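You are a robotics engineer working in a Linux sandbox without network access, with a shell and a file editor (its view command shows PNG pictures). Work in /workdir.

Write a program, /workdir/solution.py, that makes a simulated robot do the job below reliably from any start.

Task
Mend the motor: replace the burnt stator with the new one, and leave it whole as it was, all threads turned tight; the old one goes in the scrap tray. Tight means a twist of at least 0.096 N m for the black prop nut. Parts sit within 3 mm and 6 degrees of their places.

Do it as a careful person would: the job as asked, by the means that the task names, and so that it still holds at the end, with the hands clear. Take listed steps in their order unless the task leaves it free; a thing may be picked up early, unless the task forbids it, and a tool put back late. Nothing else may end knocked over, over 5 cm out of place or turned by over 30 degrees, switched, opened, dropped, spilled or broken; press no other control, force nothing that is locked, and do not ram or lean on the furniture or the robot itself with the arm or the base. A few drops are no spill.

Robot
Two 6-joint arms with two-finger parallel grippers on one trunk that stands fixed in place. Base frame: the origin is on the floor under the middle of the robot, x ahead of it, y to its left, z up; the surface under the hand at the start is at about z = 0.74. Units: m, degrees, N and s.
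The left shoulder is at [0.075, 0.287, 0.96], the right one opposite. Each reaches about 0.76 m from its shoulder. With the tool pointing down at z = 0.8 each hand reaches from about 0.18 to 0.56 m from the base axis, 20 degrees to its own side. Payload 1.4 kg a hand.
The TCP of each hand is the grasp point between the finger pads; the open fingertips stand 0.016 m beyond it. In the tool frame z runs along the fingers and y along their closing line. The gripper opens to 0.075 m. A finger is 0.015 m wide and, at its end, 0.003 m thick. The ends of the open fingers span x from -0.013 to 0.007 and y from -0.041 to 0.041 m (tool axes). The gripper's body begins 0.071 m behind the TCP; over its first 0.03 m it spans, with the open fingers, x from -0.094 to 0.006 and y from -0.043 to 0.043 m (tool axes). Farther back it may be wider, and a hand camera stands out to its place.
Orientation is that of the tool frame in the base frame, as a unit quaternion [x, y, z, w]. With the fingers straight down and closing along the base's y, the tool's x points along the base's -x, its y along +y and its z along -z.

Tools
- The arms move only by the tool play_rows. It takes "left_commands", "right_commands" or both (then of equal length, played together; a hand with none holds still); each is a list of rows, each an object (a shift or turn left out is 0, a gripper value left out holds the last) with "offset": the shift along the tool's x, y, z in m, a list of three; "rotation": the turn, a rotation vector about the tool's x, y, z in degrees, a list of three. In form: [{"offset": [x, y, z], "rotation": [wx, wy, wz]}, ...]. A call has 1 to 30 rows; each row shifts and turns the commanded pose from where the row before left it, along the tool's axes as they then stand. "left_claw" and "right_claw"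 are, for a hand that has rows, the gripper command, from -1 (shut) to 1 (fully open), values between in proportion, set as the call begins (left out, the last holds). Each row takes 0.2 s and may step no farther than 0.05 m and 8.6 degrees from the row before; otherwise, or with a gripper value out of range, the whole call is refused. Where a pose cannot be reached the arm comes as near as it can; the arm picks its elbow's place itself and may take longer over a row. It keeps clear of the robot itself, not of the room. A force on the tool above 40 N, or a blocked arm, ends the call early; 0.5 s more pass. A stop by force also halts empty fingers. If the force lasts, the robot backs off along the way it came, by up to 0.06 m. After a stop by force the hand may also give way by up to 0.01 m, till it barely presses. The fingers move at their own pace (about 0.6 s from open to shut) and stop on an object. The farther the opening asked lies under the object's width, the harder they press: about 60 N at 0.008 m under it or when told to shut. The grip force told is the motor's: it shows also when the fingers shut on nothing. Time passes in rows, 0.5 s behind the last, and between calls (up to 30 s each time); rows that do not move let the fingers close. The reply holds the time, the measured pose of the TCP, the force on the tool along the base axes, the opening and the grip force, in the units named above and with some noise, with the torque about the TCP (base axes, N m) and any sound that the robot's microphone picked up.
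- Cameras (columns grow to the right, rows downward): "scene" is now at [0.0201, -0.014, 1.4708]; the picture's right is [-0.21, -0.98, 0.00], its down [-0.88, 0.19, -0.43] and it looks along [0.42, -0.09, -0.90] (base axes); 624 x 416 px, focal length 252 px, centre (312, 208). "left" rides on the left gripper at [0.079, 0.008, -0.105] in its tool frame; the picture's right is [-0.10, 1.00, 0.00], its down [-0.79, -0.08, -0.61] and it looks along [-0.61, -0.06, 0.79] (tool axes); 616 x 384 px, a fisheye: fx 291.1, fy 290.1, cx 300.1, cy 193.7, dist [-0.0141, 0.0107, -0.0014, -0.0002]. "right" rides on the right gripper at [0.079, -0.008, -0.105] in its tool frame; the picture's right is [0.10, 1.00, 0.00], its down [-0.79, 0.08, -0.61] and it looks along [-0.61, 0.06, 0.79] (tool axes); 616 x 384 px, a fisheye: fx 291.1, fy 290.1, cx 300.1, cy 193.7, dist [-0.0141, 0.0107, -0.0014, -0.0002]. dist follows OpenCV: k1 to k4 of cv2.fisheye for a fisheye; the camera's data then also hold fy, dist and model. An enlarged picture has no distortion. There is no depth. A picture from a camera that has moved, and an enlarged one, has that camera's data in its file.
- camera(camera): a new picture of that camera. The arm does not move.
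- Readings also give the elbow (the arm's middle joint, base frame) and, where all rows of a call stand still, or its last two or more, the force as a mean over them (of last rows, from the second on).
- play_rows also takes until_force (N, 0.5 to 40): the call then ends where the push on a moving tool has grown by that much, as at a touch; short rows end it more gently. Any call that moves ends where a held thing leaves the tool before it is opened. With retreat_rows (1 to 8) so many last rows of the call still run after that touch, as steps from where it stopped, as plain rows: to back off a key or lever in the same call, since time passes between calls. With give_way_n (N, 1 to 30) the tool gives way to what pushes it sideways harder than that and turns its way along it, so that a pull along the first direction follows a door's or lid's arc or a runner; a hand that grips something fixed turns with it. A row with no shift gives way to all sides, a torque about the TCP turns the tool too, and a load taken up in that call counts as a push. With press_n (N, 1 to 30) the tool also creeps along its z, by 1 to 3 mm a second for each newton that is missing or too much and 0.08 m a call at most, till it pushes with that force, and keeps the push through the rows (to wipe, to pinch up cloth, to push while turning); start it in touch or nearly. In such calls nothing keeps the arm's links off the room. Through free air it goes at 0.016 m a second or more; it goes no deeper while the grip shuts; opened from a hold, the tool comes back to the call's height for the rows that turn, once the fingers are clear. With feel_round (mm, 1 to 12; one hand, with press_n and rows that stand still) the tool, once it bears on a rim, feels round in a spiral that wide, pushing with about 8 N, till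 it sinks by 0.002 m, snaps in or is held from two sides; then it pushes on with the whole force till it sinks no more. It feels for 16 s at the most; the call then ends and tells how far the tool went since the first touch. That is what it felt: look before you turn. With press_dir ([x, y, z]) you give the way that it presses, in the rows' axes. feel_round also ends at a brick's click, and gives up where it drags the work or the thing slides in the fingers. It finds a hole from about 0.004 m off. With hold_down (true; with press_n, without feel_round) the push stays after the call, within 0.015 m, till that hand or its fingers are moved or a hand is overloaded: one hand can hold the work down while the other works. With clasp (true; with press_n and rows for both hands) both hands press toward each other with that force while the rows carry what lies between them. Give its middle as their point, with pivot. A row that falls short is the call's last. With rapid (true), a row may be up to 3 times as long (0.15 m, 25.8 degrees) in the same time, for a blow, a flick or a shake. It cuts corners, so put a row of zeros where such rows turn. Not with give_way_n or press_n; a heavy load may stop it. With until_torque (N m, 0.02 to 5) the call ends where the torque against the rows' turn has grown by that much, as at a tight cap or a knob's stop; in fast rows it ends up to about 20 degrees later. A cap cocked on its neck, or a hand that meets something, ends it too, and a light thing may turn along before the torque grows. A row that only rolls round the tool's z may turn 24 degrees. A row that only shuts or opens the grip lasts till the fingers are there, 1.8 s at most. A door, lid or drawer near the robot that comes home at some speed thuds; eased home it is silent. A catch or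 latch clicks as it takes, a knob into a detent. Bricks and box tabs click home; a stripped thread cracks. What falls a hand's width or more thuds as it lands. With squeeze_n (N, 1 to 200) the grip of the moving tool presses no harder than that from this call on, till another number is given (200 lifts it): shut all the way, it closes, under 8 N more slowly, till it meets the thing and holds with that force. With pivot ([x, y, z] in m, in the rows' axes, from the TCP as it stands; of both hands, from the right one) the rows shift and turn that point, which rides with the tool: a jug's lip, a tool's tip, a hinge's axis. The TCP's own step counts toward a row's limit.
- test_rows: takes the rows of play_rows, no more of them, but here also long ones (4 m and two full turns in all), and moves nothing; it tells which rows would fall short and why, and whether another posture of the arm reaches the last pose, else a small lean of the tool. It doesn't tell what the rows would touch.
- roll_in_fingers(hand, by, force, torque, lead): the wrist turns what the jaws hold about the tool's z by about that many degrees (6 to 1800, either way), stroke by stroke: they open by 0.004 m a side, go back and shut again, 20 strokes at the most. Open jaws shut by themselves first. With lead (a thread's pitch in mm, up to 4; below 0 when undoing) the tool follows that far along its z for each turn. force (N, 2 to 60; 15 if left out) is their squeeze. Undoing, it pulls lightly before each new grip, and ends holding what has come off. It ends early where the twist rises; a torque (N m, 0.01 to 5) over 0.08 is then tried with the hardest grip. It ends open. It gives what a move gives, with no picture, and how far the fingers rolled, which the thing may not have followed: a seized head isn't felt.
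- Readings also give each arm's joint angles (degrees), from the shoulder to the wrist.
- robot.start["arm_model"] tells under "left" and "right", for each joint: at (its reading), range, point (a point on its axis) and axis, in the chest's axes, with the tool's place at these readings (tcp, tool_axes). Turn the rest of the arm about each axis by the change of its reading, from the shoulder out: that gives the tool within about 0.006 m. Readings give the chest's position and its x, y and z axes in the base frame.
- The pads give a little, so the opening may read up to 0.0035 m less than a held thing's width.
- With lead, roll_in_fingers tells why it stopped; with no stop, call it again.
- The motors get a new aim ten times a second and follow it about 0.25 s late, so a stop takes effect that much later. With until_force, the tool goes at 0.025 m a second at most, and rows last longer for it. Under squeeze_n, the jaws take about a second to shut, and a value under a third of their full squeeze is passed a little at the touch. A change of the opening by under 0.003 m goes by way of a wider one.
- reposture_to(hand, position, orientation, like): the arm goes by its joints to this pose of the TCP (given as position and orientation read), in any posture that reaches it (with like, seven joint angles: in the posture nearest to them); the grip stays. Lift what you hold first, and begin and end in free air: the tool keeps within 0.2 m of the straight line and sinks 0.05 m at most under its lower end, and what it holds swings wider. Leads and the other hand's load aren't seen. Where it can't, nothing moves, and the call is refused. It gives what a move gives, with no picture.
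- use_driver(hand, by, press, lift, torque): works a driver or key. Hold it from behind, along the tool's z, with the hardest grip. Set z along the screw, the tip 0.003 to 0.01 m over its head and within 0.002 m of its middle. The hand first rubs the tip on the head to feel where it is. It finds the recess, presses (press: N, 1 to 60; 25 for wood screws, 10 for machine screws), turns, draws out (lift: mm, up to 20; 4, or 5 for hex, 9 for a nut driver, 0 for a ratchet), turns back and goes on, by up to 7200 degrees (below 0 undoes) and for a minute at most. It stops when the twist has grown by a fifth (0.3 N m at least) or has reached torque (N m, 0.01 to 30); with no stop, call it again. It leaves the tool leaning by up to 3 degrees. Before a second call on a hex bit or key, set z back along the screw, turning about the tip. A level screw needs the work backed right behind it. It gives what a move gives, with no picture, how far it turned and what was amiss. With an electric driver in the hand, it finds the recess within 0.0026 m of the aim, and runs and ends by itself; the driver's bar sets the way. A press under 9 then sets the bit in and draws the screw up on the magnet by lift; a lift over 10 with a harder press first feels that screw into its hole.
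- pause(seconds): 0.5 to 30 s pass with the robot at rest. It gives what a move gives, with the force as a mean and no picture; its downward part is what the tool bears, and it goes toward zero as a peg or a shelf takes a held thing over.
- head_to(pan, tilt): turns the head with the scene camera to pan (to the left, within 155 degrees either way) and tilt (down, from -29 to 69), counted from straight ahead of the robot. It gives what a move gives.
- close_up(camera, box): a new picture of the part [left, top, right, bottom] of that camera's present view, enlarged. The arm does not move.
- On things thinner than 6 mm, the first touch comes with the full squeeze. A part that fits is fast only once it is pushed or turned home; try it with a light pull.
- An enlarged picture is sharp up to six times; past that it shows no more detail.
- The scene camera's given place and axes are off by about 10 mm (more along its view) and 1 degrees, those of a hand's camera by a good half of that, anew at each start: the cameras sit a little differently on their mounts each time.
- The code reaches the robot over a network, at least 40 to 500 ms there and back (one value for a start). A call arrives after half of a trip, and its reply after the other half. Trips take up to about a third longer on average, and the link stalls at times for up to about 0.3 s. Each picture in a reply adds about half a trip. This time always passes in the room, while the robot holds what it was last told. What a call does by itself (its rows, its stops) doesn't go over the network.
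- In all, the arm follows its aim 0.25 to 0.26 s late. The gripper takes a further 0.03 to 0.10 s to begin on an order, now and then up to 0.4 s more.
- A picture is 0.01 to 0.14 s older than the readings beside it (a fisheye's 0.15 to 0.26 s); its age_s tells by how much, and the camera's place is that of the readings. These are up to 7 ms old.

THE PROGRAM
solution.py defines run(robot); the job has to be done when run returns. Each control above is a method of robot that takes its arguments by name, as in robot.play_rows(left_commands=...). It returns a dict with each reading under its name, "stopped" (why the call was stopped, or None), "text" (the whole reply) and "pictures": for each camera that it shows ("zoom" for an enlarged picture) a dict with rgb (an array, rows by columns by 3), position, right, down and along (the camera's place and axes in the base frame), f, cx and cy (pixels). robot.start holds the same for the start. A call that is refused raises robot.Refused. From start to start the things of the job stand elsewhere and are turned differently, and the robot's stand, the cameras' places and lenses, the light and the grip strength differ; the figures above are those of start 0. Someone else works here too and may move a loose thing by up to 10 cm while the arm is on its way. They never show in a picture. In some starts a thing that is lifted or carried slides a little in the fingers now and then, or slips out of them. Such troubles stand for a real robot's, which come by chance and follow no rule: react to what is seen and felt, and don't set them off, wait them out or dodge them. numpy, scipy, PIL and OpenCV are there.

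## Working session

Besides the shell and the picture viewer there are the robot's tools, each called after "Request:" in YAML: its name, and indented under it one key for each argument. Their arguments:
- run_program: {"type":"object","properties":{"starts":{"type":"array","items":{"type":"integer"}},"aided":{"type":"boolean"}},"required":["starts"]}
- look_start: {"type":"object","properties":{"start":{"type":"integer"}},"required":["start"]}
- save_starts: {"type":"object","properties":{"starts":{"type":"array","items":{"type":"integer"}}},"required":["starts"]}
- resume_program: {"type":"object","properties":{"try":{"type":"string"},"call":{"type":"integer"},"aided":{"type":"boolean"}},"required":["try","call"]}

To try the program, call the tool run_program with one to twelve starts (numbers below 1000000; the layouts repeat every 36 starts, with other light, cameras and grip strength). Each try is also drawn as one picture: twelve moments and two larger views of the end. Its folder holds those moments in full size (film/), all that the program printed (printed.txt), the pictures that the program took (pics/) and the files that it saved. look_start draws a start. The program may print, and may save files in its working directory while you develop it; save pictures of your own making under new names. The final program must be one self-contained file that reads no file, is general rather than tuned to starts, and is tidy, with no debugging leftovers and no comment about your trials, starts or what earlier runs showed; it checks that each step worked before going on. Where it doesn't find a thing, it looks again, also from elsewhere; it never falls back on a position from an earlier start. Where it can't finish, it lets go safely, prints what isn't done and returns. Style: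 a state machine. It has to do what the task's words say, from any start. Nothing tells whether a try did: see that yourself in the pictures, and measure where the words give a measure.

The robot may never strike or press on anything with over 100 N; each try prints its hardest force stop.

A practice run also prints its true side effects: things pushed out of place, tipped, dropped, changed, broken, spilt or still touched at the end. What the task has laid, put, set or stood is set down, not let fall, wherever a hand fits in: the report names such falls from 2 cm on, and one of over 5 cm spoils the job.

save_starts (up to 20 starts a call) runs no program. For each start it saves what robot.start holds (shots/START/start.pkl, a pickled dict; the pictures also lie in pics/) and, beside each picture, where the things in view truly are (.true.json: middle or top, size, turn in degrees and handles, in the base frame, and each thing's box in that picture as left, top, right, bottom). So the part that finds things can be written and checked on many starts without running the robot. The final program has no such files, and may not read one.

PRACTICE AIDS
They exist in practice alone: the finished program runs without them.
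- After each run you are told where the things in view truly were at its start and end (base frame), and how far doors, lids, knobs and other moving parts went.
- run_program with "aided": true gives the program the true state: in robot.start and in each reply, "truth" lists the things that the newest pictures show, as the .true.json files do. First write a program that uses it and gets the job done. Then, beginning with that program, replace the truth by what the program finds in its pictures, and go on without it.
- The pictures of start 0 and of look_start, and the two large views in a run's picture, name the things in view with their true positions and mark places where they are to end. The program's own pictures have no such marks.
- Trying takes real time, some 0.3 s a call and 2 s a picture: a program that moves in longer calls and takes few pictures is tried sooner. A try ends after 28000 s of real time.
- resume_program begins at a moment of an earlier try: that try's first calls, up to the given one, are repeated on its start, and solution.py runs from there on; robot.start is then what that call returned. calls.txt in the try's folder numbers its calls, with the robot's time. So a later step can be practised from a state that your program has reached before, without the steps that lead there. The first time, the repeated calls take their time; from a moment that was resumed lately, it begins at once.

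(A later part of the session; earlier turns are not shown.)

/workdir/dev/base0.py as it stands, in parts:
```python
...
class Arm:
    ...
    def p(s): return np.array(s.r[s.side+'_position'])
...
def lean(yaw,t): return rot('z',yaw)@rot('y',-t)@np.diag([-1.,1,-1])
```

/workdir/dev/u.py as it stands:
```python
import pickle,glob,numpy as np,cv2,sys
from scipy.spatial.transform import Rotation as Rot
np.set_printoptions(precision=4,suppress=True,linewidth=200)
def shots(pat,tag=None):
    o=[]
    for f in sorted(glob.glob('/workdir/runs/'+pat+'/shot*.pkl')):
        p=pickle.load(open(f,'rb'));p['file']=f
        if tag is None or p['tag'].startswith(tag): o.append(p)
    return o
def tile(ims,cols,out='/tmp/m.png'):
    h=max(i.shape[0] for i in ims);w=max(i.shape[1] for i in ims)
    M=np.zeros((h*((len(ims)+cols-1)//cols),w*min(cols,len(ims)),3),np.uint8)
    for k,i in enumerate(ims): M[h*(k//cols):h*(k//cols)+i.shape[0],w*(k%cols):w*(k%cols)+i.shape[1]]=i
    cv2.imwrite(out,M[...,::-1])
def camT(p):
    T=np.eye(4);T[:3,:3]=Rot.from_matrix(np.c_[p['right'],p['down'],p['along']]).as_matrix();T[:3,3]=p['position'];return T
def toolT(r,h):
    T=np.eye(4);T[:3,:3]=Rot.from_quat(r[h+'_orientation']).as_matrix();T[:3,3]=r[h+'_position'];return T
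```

View /tmp/m.png

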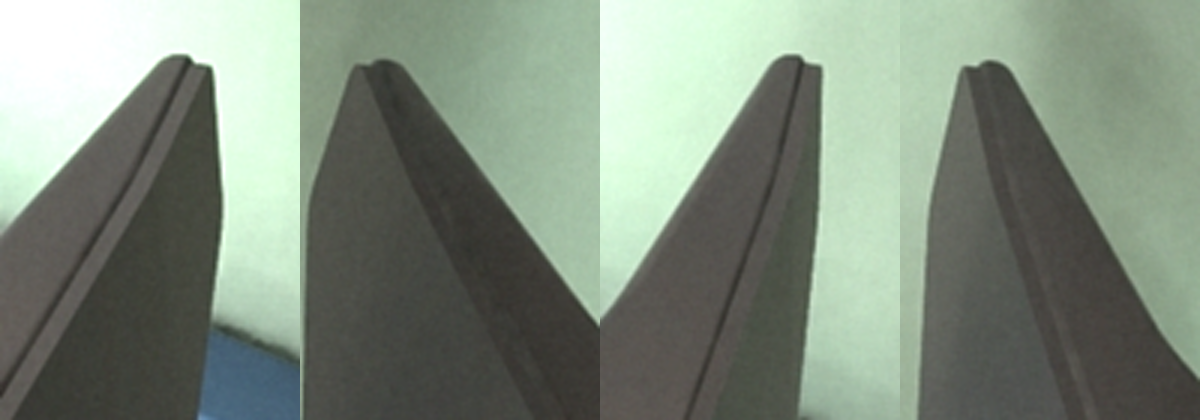

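```bash
cd /workdir/dev; rm -f /tmp/m.png; cat > f2.py <<'E'
from u import *
from scipy.optimize import least_squares
RN={'left':np.array([[-0.0979,-0.787,-0.6091],[0.9952,-0.0772,-0.060],[0.0002,-0.6121,0.7908]]),'right':np.array([[0.0979,-0.787,-0.6091],[0.9952,0.0772,0.060],[-0.0002,-0.6121,0.7908]])}
RN={k:Rot.from_matrix(v).as_matrix() for k,v in RN.items()}
TN={'left':np.array([0.0791,0.0077,-0.105]),'right':np.array([0.0791,-0.0077,-0.105])}
S=shots('005*')
def ray(p,uv): return RN['right']@[(uv[0]-p['cx'])/p['f'],(uv[1]-p['cy'])/p['f'],1]
def tri(p,a,b,w):
    a=ray(p,a);b=ray(p,b);s=np.linalg.lstsq(np.c_[-a,b],[0,w,0],rcond=None)[0];return (a*s[0]+b*s[1])/2
tip=tri(S[1],(70.3,142.3),(478.3,182.3),.075);c=np.array([-0.002,0,0.015])-tip
if __name__=='__main__':
  print(c, tri(S[1],(74,188.3),(463.3,226.7),.075)+c, tri(S[3],(123,565),(363,588),.0375)+c,tri(S[3],(173.5,152),(381,172.3),.0375)+c)
  for w in (.0375+.012,.0375+.016): print(tri(S[3],(102,237),(447,264),w)+c)
  for uv in ((447,262),(616,450)):
    r=ray(S[3],uv);print(c+r*(0.006-c[0])/r[0]-[0,.01875,0])
  print('near pad edge',tri(S[1],(66,142.3),(481.5,183),.075)+c,tri(S[1],(50,182),(498,223),.075)+c)
E
python3 f2.py
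```

```text
[ 0.0644 -0.0067 -0.0994] [-0.0121 -0.0002  0.0152] [-0.0431 -0.0013 -0.0416] [-0.0008 -0.0001  0.0131]
[ 0.0026 -0.0006 -0.0177]
[-0.0024 -0.0001 -0.0111]
[ 0.006   0.0038 -0.0217]
[ 0.006   0.016  -0.0522]
near pad edge [-0.0009 -0.0002  0.0129] [-0.0014 -0.      0.0007]
```

```bash
cd /workdir/dev; rm -f /tmp/m.png; cat > f3.py <<'E'
from f2 import *
import itertools
# vertices: inner chain from base to tip, outer from tip to base
V0=np.array([[-0.029,0,-0.028],[-0.005,0,0.0152],[0.005,0,0.015],[0.005,0.003,0.0155],[0.006,0.006,-0.012],[0.010,0.017,-0.040]])
def proj(p,X,R,t):
    c=(X-t)@R;return c[...,:2]/c[...,2:]*p['f']+[p['cx']-.5,p['cy']-.5]
SEG=[(0,1,np.linspace(.05,.95,16)),(1,2,np.linspace(.15,.85,8)),(2,3,np.array([.4,.5,.6])),(3,4,np.linspace(.1,.9,14)),(4,5,np.linspace(.1,1,14))]
def pts(V,w):
    X=[];D=[];Sg=[]
    for sg in (1,-1):
        W=(V+[0,w/2,0])*[1,sg,1]
        for a,b,s in SEG:
            X.append(W[a]+s[:,None]*(W[b]-W[a]));D.append(np.tile((W[b]-W[a])*sg,(len(s),1)))
    return np.vstack(X),np.vstack(D)
def geo(p,V,R,t):
    X,D=pts(V,p['w']);uv=proj(p,X,R,t);d=proj(p,X+D*.01,R,t)-uv;d/=np.linalg.norm(d,axis=1)[:,None]
    return X,uv,np.c_[d[:,1],-d[:,0]]
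def samp(im,uv): return cv2.remap(im,uv[...,0].astype('f4'),uv[...,1].astype('f4'),cv2.INTER_LINEAR,borderMode=cv2.BORDER_REPLICATE)
def search(p,uv,n,L):
    s=np.arange(-L,L+.01,.25);g=p['g']
    q=uv[:,None]+s[None,:,None]*n[:,None]
    d=samp(g,q+n[:,None]*.7)-samp(g,q-n[:,None]*.7)
    k=d.argmax(1);return uv+s[k][:,None]*n,(d.max(1)>6)&(k>0)&(k<len(s)-1)
G=[]
for d in sorted(glob.glob('/workdir/runs/006*')):
    F=shots(d.split('/')[-1],'fing')
    for h,ps in (('left',F[:2]),('right',F[2:])):
        for p,w in zip(ps,(.0751,.01875)): p['w']=w;p['g']=cv2.GaussianBlur(p['rgb'].astype('f4').mean(2),(0,0),.7)
        R=RN[h];o=np.arange(-.018,.0181,.001);C=TN[h]+np.array(list(itertools.product(o,o,o[::2]*2)))@R.T
        sc=0
        for p in ps:
            X,uv,n=geo(p,V0,R,TN[h]);uv=proj(p,X[None],R,C[:,None]);lg=cv2.GaussianBlur(np.log(p['g']+10),(0,0),2)
            sc=sc+np.clip(samp(lg,uv+4*n)-samp(lg,uv-4*n),-.4,.4).mean(1)
        G.append([h,ps,np.r_[0,0,0,C[sc.argmax()]-TN[h]]])
free=np.array([[1,0,0],[1,0,1],[1,0,1],[1,1,0],[1,1,1],[1,1,0]],bool)
V=V0.copy();V[3,2]=0.016
pose=lambda h,x:(Rot.from_rotvec(x[:3]).as_matrix()@RN[h],TN[h]+x[3:6])
dw=np.zeros(len(G))
for L in (10,6,3,2):
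    M=[]
    for h,ps,x in G:
        for p in ps:
            X,uv,n=geo(p,V,*pose(h,x));e,ok=search(p,uv,n,L);M.append((e,n,ok))
    def res(z):
        W=V.copy();W[free]=z[:free.sum()];z=z[free.sum():].reshape(-1,7);o=[];pr=[]
        for i,(h,ps,_) in enumerate(G):
            R,t=pose(h,z[i])
            for j,p in enumerate(ps):
                e,n,ok=M[2*i+j];r=((proj(p,pts(W,(.0751,.01875+z[i,6])[j])[0],R,t)-e)*n).sum(1)[ok]/.5;o.append(r/np.sqrt(1+(r/2)**2)**.5)
            pr+=[z[i,:3]/.01,z[i,3:6]@RN[h]/[.004,.004,.01],z[i,6:]/.0005]
        return np.concatenate(o+pr)
    z=np.r_[V[free],np.concatenate([np.r_[g[2],w] for g,w in zip(G,dw)])]
    s=least_squares(res,z,x_scale=.001,max_nfev=6);V[free]=s.x[:free.sum()];Z=s.x[free.sum():].reshape(-1,7);dw=Z[:,6]
    for g,x in zip(G,Z): g[2]=x[:6];g[1][1]['w']=.01875+x[6]
    print(L,np.median(abs(s.fun))*.5,np.mean([m[2].mean() for m in M]))
print(V*1000)
A=np.array([np.r_[np.degrees(g[2][:3]),g[2][3:]@RN[g[0]]*1000,w*1000] for g,w in zip(G,dw)]);print(A.round(2));print(A.mean(0),A.std(0))
ims=[]
for h,ps,x in G[:3]:
    for p in ps:
        im=p['rgb'].copy();X,uv,n=geo(p,V,*pose(h,x))
        for q in uv: cv2.circle(im,tuple(np.round(q*16).astype(int)),16,(255,0,0),-1,cv2.LINE_AA,4)
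        ims.append(im[100:450,50:570])
tile(ims[::2]+ims[1::2],3)
E
time python3 f3.py
```

```text
10 0.31327872284689273 0.8477272727272727
6 0.2850222228016923 0.8470454545454545
3 0.25558257323950484 0.8136363636363637
2 0.2336421830108959 0.7754545454545455
[[-37.0553   0.     -28.    ]
 [ -6.8568   0.      15.4271]
 [  5.4217   0.      15.7936]
 [  6.7839   2.4005  16.    ]
 [  6.8379   7.3998 -12.2019]
 [  7.0647  18.8707 -40.    ]]
[[ -0.11   0.38   0.28   1.82  -3.24  -3.35   0.12]
 [ -0.14  -0.53   0.05  -0.63  -3.07  11.83   0.21]
 [  0.06  -0.38  -0.07  -0.4    4.07   4.71  -0.08]
 [ -0.27   0.15   0.16  -4.25  -4.09  -5.99   0.25]
 [  0.21  -0.47  -0.61   4.23   4.07  10.27   0.29]
 [ -0.04  -0.15   0.05  -3.04  -0.22   7.55   0.51]
 [  0.33   0.19   0.12  -5.79  -1.69   4.5   -0.19]
 [ -0.22   0.17  -0.14   1.96  -4.22  -9.44  -0.07]
 [ -0.18   0.37   0.22  -1.77   0.81  -4.61   0.6 ]
 [  0.35  -0.08   0.52  -1.12   2.24  -3.66   0.39]
 [  0.05  -0.31   0.11   4.26  -4.99  -7.22   0.82]
 [  0.43  -0.12   0.21   4.21   0.67  -5.73   0.53]
 [  0.59  -0.01  -0.41   5.49  -1.04  -2.7   -0.15]
 [ -0.29   0.82   0.    -1.39   3.17  -3.42   0.09]
 [ -0.66  -0.09   0.25  -3.47   1.   -13.33   0.54]
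 [ -0.39  -0.41  -0.28   1.93   1.27  10.63   0.15]
 [ -0.15   0.21  -0.38  -0.71  -4.77   5.76   0.45]
 [ -0.59   0.19   0.18   6.27  -0.7   -2.75   0.68]
 [ -0.    -0.46  -0.01   3.81   5.02  -9.73   0.68]
 [  0.51   0.38   0.96  -6.37   5.02   9.1    0.42]]
[-0.0243 -0.0069  0.0598  0.2516 -0.0353 -0.379   0.3128] [0.338  0.3499 0.3339 3.66   3.2333 7.5018 0.2895]
real	0m39.272s
user	0m42.425s
sys	0m2.699s
```

View /tmp/m.png

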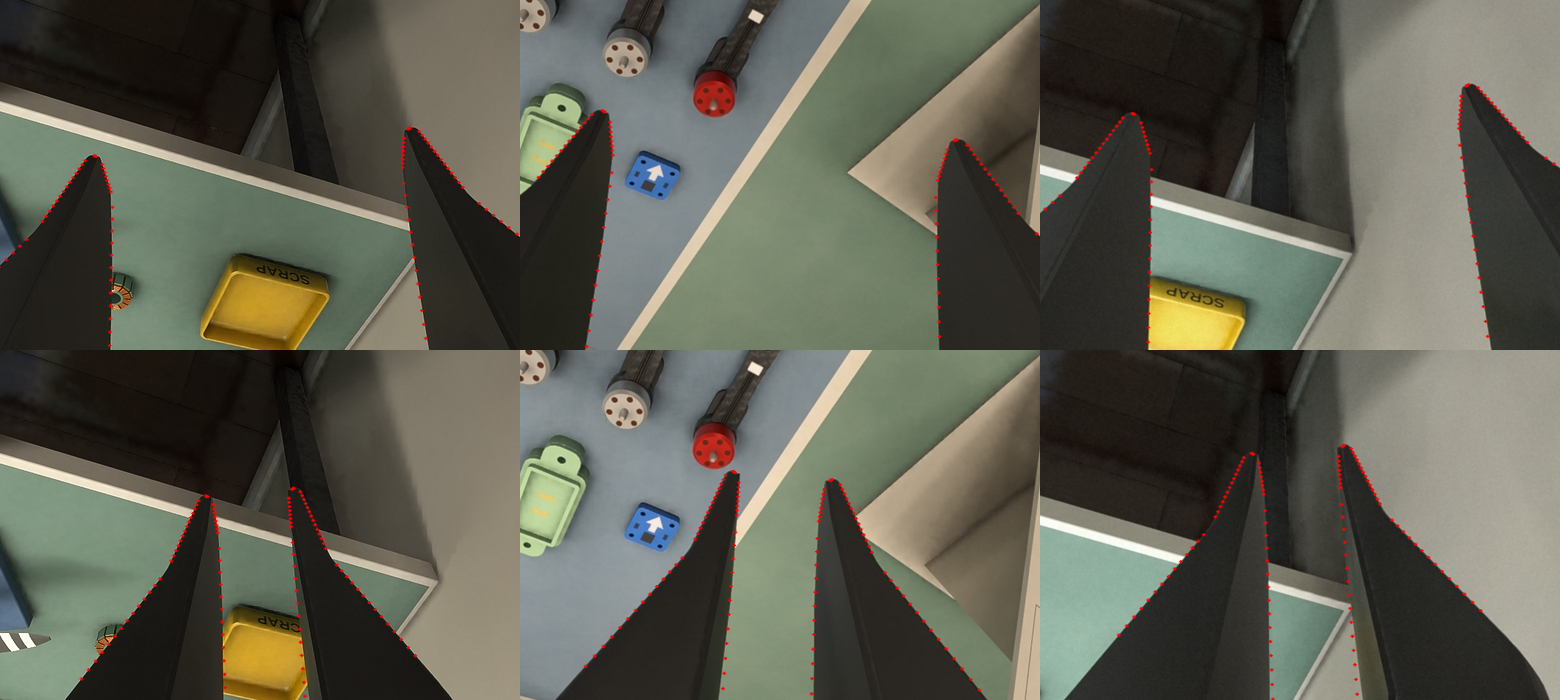

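```bash
cd /workdir/dev; rm -f /tmp/m.png; python3 - <<'E'
s=open('f3.py').read()
s=s.replace("V0=np.array([[-0.029,0,-0.028],[-0.005,0,0.0152],[0.005,0,0.015],[0.005,0.003,0.0155],[0.006,0.006,-0.012],[0.010,0.017,-0.040]])","V0=np.array([[-0.042,0,-0.032],[-0.02,0,-0.01],[-0.0068,0,0.0154],[0.0054,0,0.0158],[0.0068,0.0024,0.016],[0.0068,0.0074,-0.012],[0.007,0.0189,-0.040]])")
s=s.replace("SEG=[(0,1,np.linspace(.05,.95,16)),(1,2,np.linspace(.15,.85,8)),(2,3,np.array([.4,.5,.6])),(3,4,np.linspace(.1,.9,14)),(4,5,np.linspace(.1,1,14))]","SEG=[(k,k+1,np.linspace(.1,.9,12) if k!=3 else np.linspace(.4,.6,6)) for k in range(6)]")
s=s.replace("free=np.array([[1,0,0],","free=np.array([[1,0,0],[1,0,1],").replace("print(A.round(2));","")
open('f3.py','w').write(s)
E
python3 f3.py
mkdir -p src; cat > src/a_geom.py <<'E'
import itertools

import cv2
import numpy as np
from scipy.spatial.transform import Rotation

# ---------------------------------------------------------------- geometry

UP = np.array([0.0, 0.0, 1.0])
DOWN = np.diag([-1.0, 1.0, -1.0])


def rot(axis, degrees):
    c, s = np.cos(np.radians(degrees)), np.sin(np.radians(degrees))
    return np.array({"x": [[1, 0, 0], [0, c, -s], [0, s, c]],
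                     "y": [[c, 0, s], [0, 1, 0], [-s, 0, c]],
                     "z": [[c, -s, 0], [s, c, 0], [0, 0, 1]]}[axis])


def turn(vector):
    return Rotation.from_rotvec(vector).as_matrix()


def turn_vector(matrix):
    return Rotation.from_matrix(matrix).as_rotvec()


def pose(position=(0, 0, 0), axes=np.eye(3)):
    out = np.eye(4)
    out[:3, :3], out[:3, 3] = axes, position
    return out


def inverse(frame):
    return pose(-frame[:3, :3].T @ frame[:3, 3], frame[:3, :3].T)


def carried(frame, points):
    return np.asarray(points) @ frame[:3, :3].T + frame[:3, 3]


def nudged(frame, step):
    """The frame shifted by step[:3] and turned by step[3:], in its own axes."""
    return frame @ pose(step[:3], turn(step[3:]))


def raised(frame, height):
    return pose(frame[:3, 3] + height * UP, frame[:3, :3])


def unit(vectors):
    return vectors / (np.linalg.norm(vectors, axis=-1, keepdims=True) + 1e-12)


def wrapped(degrees, period=360.0):
    return (degrees + period / 2) % period - period / 2


def heading(frame):
    return np.degrees(np.arctan2(frame[1, 0], frame[0, 0]))


def tool_axes(yaw, lean=0.0):
    """Fingers down, the camera looking toward yaw, the tips swung that way by lean."""
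    return rot("z", yaw) @ rot("y", -lean) @ DOWN


def revolved(*profile, count=48):
    """Points of a convex round body; the profile holds (radius, height) in mm."""
    angles = np.linspace(0, 2 * np.pi, count, endpoint=False)
    return np.vstack([np.c_[r * np.cos(angles), r * np.sin(angles), np.full(count, z)]
                      for r, z in profile]) / 1000
E
cat > s1.py <<'E'
from u import *
exec(open('src/a_geom.py').read())
from scipy.optimize import least_squares
def samp(im,uv): return cv2.remap(im,uv[...,0].astype('f4'),uv[...,1].astype('f4'),cv2.INTER_LINEAR,borderMode=cv2.BORDER_REPLICATE)
def proj(p,c): return c[...,:2]/c[...,2:]*p['f']+[p['cx']-.5,p['cy']-.5]
S=shots('005*')
p=S[6]
# hand-picked corners of the base and ends of the stack
h=0.016
uv=np.array([(128,30),(496,76),(397,191),(184,170),(495,44),(291,377)],float)
def res(x):
    h=x[6];X=np.array([(.065,-.05,h),(-.065,-.05,h),(-.065,.05,h),(.065,.05,h),(-.065,-.05,0),(0,0,.128)])
    T=nudged(T0,x[:6]);return (proj(p,carried(T,X))-uv).ravel()
T0=inverse(camT(p))@pose([.399,-.198,.74],rot('z',-95))
s=least_squares(res,np.r_[np.zeros(6),h]);print(s.x,s.fun)
T=nudged(T0,s.x[:6]);C=inverse(T)
def rz(p,a,b):
    o=[]
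    for q in (a,b):
        d=C[:3,:3]@[(q[0]-p['cx']+.5)/p['f'],(q[1]-p['cy']+.5)/p['f'],1];c=C[:3,3];k=-(c[:2]@d[:2])/(d[:2]@d[:2]);o.append(c+k*d)
    return round(np.linalg.norm(o[0][:2]-o[1][:2])*500,2),round((o[0][2]+o[1][2])*500,2)
o=np.array([624,616])
for n,a,b in (('band',(768,738),(1026,748)),('band',(767,755),(1026,765)),('belltop',(765,790),(1025,800)),('hub',(823,885),(959,890)),('collar',(827,955),(946,960)),('nutfl',(831,975),(940,980)),('nut',(807,1038),(959,1043)),('spin0',(824,1047),(938,1052)),('spin1',(823,1095),(936,1100)),('spin2',(822,1108),(936,1113)),('spin3',(835,1148),(922,1152)),('spin4',(868,1179),(889,1180))): print(n,rz(S[7],a-o,b-o))
o=np.array([1248,616])
for n,a,b in (('ped',(1451,855),(1610,860)),('flange',(1419,960),(1631,968)),('flange',(1417,995),(1632,1003)),('bell0',(1408,1040),(1632,1048))): print(n,rz(S[8],a-o,b-o))
E
python3 s1.py
```

```text
10 0.3791507518354465 0.8596590909090909
6 0.3565616837712697 0.8410984848484848
3 0.25630208654723385 0.7990530303030303
2 0.21711596578489437 0.7607954545454546
[[-38.8638   0.     -32.    ]
 [-16.821    0.       1.9972]
 [ -4.5702   0.      15.5285]
 [  5.5676   0.      15.4488]
 [  6.7202   2.4676  16.    ]
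 [  6.6887   7.4857 -12.1943]
 [  6.9868  18.8447 -40.    ]]
[-0.095  -0.0136  0.0333 -0.1859  0.1198 -1.3113  0.2354] [0.4732 0.6637 0.461  3.8307 3.0789 9.3083 0.3601]
[-0.0017 -0.0061 -0.0036 -0.0125 -0.0122  0.0516  0.0131] [-0.2575 -0.3048 -0.0682  0.2864 -1.1523 -0.6222  1.1677  0.6983  0.3891 -0.0777 -0.0967  0.0714]
band (np.float64(21.18), np.float64(56.64))
band (np.float64(21.22), np.float64(59.53))
belltop (np.float64(21.21), np.float64(65.44))
hub (np.float64(11.1), np.float64(80.39))
collar (np.float64(9.65), np.float64(91.92))
nutfl (np.float64(8.82), np.float64(95.18))
nut (np.float64(12.17), np.float64(105.41))
spin0 (np.float64(9.15), np.float64(106.84))
spin1 (np.float64(9.02), np.float64(114.49))
spin2 (np.float64(9.08), np.float64(116.55))
spin3 (np.float64(6.91), np.float64(122.76))
spin4 (np.float64(1.67), np.float64(127.38))
ped (np.float64(15.34), np.float64(14.31))
flange (np.float64(20.03), np.float64(36.41))
flange (np.float64(20.21), np.float64(43.33))
bell0 (np.float64(20.9), np.float64(52.22))
```

```bash
cd /workdir/dev; rm -f /tmp/m.png; python3 - <<'E'
s=open('f3.py').read()
s=s.replace("[-0.042,0,-0.032],[-0.02,0,-0.01]","[-0.039,0,-0.032],[-0.024,0,-0.008]")
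s+='''
out=[]
for h,ps,x in G:
    p=ps[0];R,t=pose(h,x)
    X,uv,n=geo(p,V,R,t);e,ok=search(p,uv,n,4)
    r=((e-uv)*n).sum(1);r[~ok]=np.nan;out.append(r)
print(np.nanmedian(out,0).reshape(2,-1).round(1))
print(A.round(1))
'''
open('f3.py','w').write(s)
E
python3 f3.py
```

```text
10 0.3816377299943697 0.8600378787878789
6 0.30671182000852626 0.8386363636363636
3 0.2344926717962465 0.7967803030303031
2 0.20944521134303326 0.759090909090909
[[-38.7569   0.     -32.    ]
 [-16.8563   0.       1.8637]
 [ -4.5058   0.      15.5162]
 [  5.6069   0.      15.3845]
 [  6.7419   2.472   16.    ]
 [  6.7252   7.4891 -12.2199]
 [  7.0042  18.8636 -40.    ]]
[-0.0721 -0.011   0.0607 -0.0516  0.0995 -1.2587  0.2328] [0.432  0.6146 0.4243 3.6665 3.1055 8.9969 0.3685]
[[-0.3 -0.3 -0.1  0.   0.  -0.1  0.   0.   0.1  0.   0.1  0.1  0.   0.   0.   0.   0.   0.   0.   0.   0.   0.   0.   0.   0.   0.   0.   0.   0.   0.   0.   0.   0.   0.   0.   0.  -0.2 -0.2 -0.2
   0.   0.   0.   0.   0.   0.1  0.   0.   0.   0.   0.   0.   0.   0.   0.   0.1  0.2  0.   0.   0.   0.   0.   0.   0.   0.   0.   0. ]
 [-0.5 -0.3 -0.5 -0.5 -0.3 -0.3 -0.3 -0.2 -0.2  0.   0.   0.   0.   0.   0.   0.   0.   0.   0.   0.   0.   0.   0.   0.   0.   0.   0.   0.   0.   0.   0.   0.   0.   0.   0.   0.  -0.2 -0.3 -0.2
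  -0.2  0.   0.   0.   0.   0.   0.  -0.2 -0.2  0.  -0.2 -0.1  0.   0.  -0.2  0.   0.   0.   0.   0.   0.2  0.  -0.2  0.  -0.2 -0.1  0.3]]
[[ -0.1   0.4   0.3   1.9  -3.   -3.6   0. ]
 [ -0.1  -0.4   0.1  -0.7  -2.7  11.7   0.1]
 [  0.1  -0.3   0.1  -0.1   4.2   4.6  -0. ]
 [ -0.2   0.2   0.1  -4.2  -3.8  -6.2   0. ]
 [  0.2  -0.4  -0.6   4.3   4.3  10.2   0.2]
 [ -0.   -0.    0.   -3.1   0.1   7.4   0.4]
 [  0.3   0.2   0.1  -5.8  -1.6   4.4  -0.2]
 [ -0.2   0.3  -0.2   1.8  -3.9  -9.7  -0.2]
 [ -0.2   0.4   0.4  -1.4   0.8  -4.6   0.9]
 [  0.4   0.    0.5  -1.1   2.6  -3.9   0.3]
 [  0.1  -0.3   0.2   4.4  -4.8  -7.3   0.7]
 [  0.4  -0.1   0.2   4.2   0.9  -6.    0.5]
 [  0.6   0.1  -0.4   5.5  -0.7  -2.9  -0.3]
 [ -0.3   0.9  -0.   -1.5   3.5  -3.6  -0. ]
 [ -0.3   0.3   0.8  -1.7   1.9 -13.7   1. ]
 [ -0.4  -0.3  -0.3   1.9   1.5  10.5   0.1]
 [ -0.2   0.2  -0.2  -0.5  -4.8   5.7   0.6]
 [ -0.6   0.3   0.2   6.2  -0.4  -2.9   0.6]
 [ -1.4  -2.3  -0.9  -4.8   2.7 -24.6  -0.3]
 [  0.5   0.4   0.9  -6.4   5.2   9.    0.3]]
```

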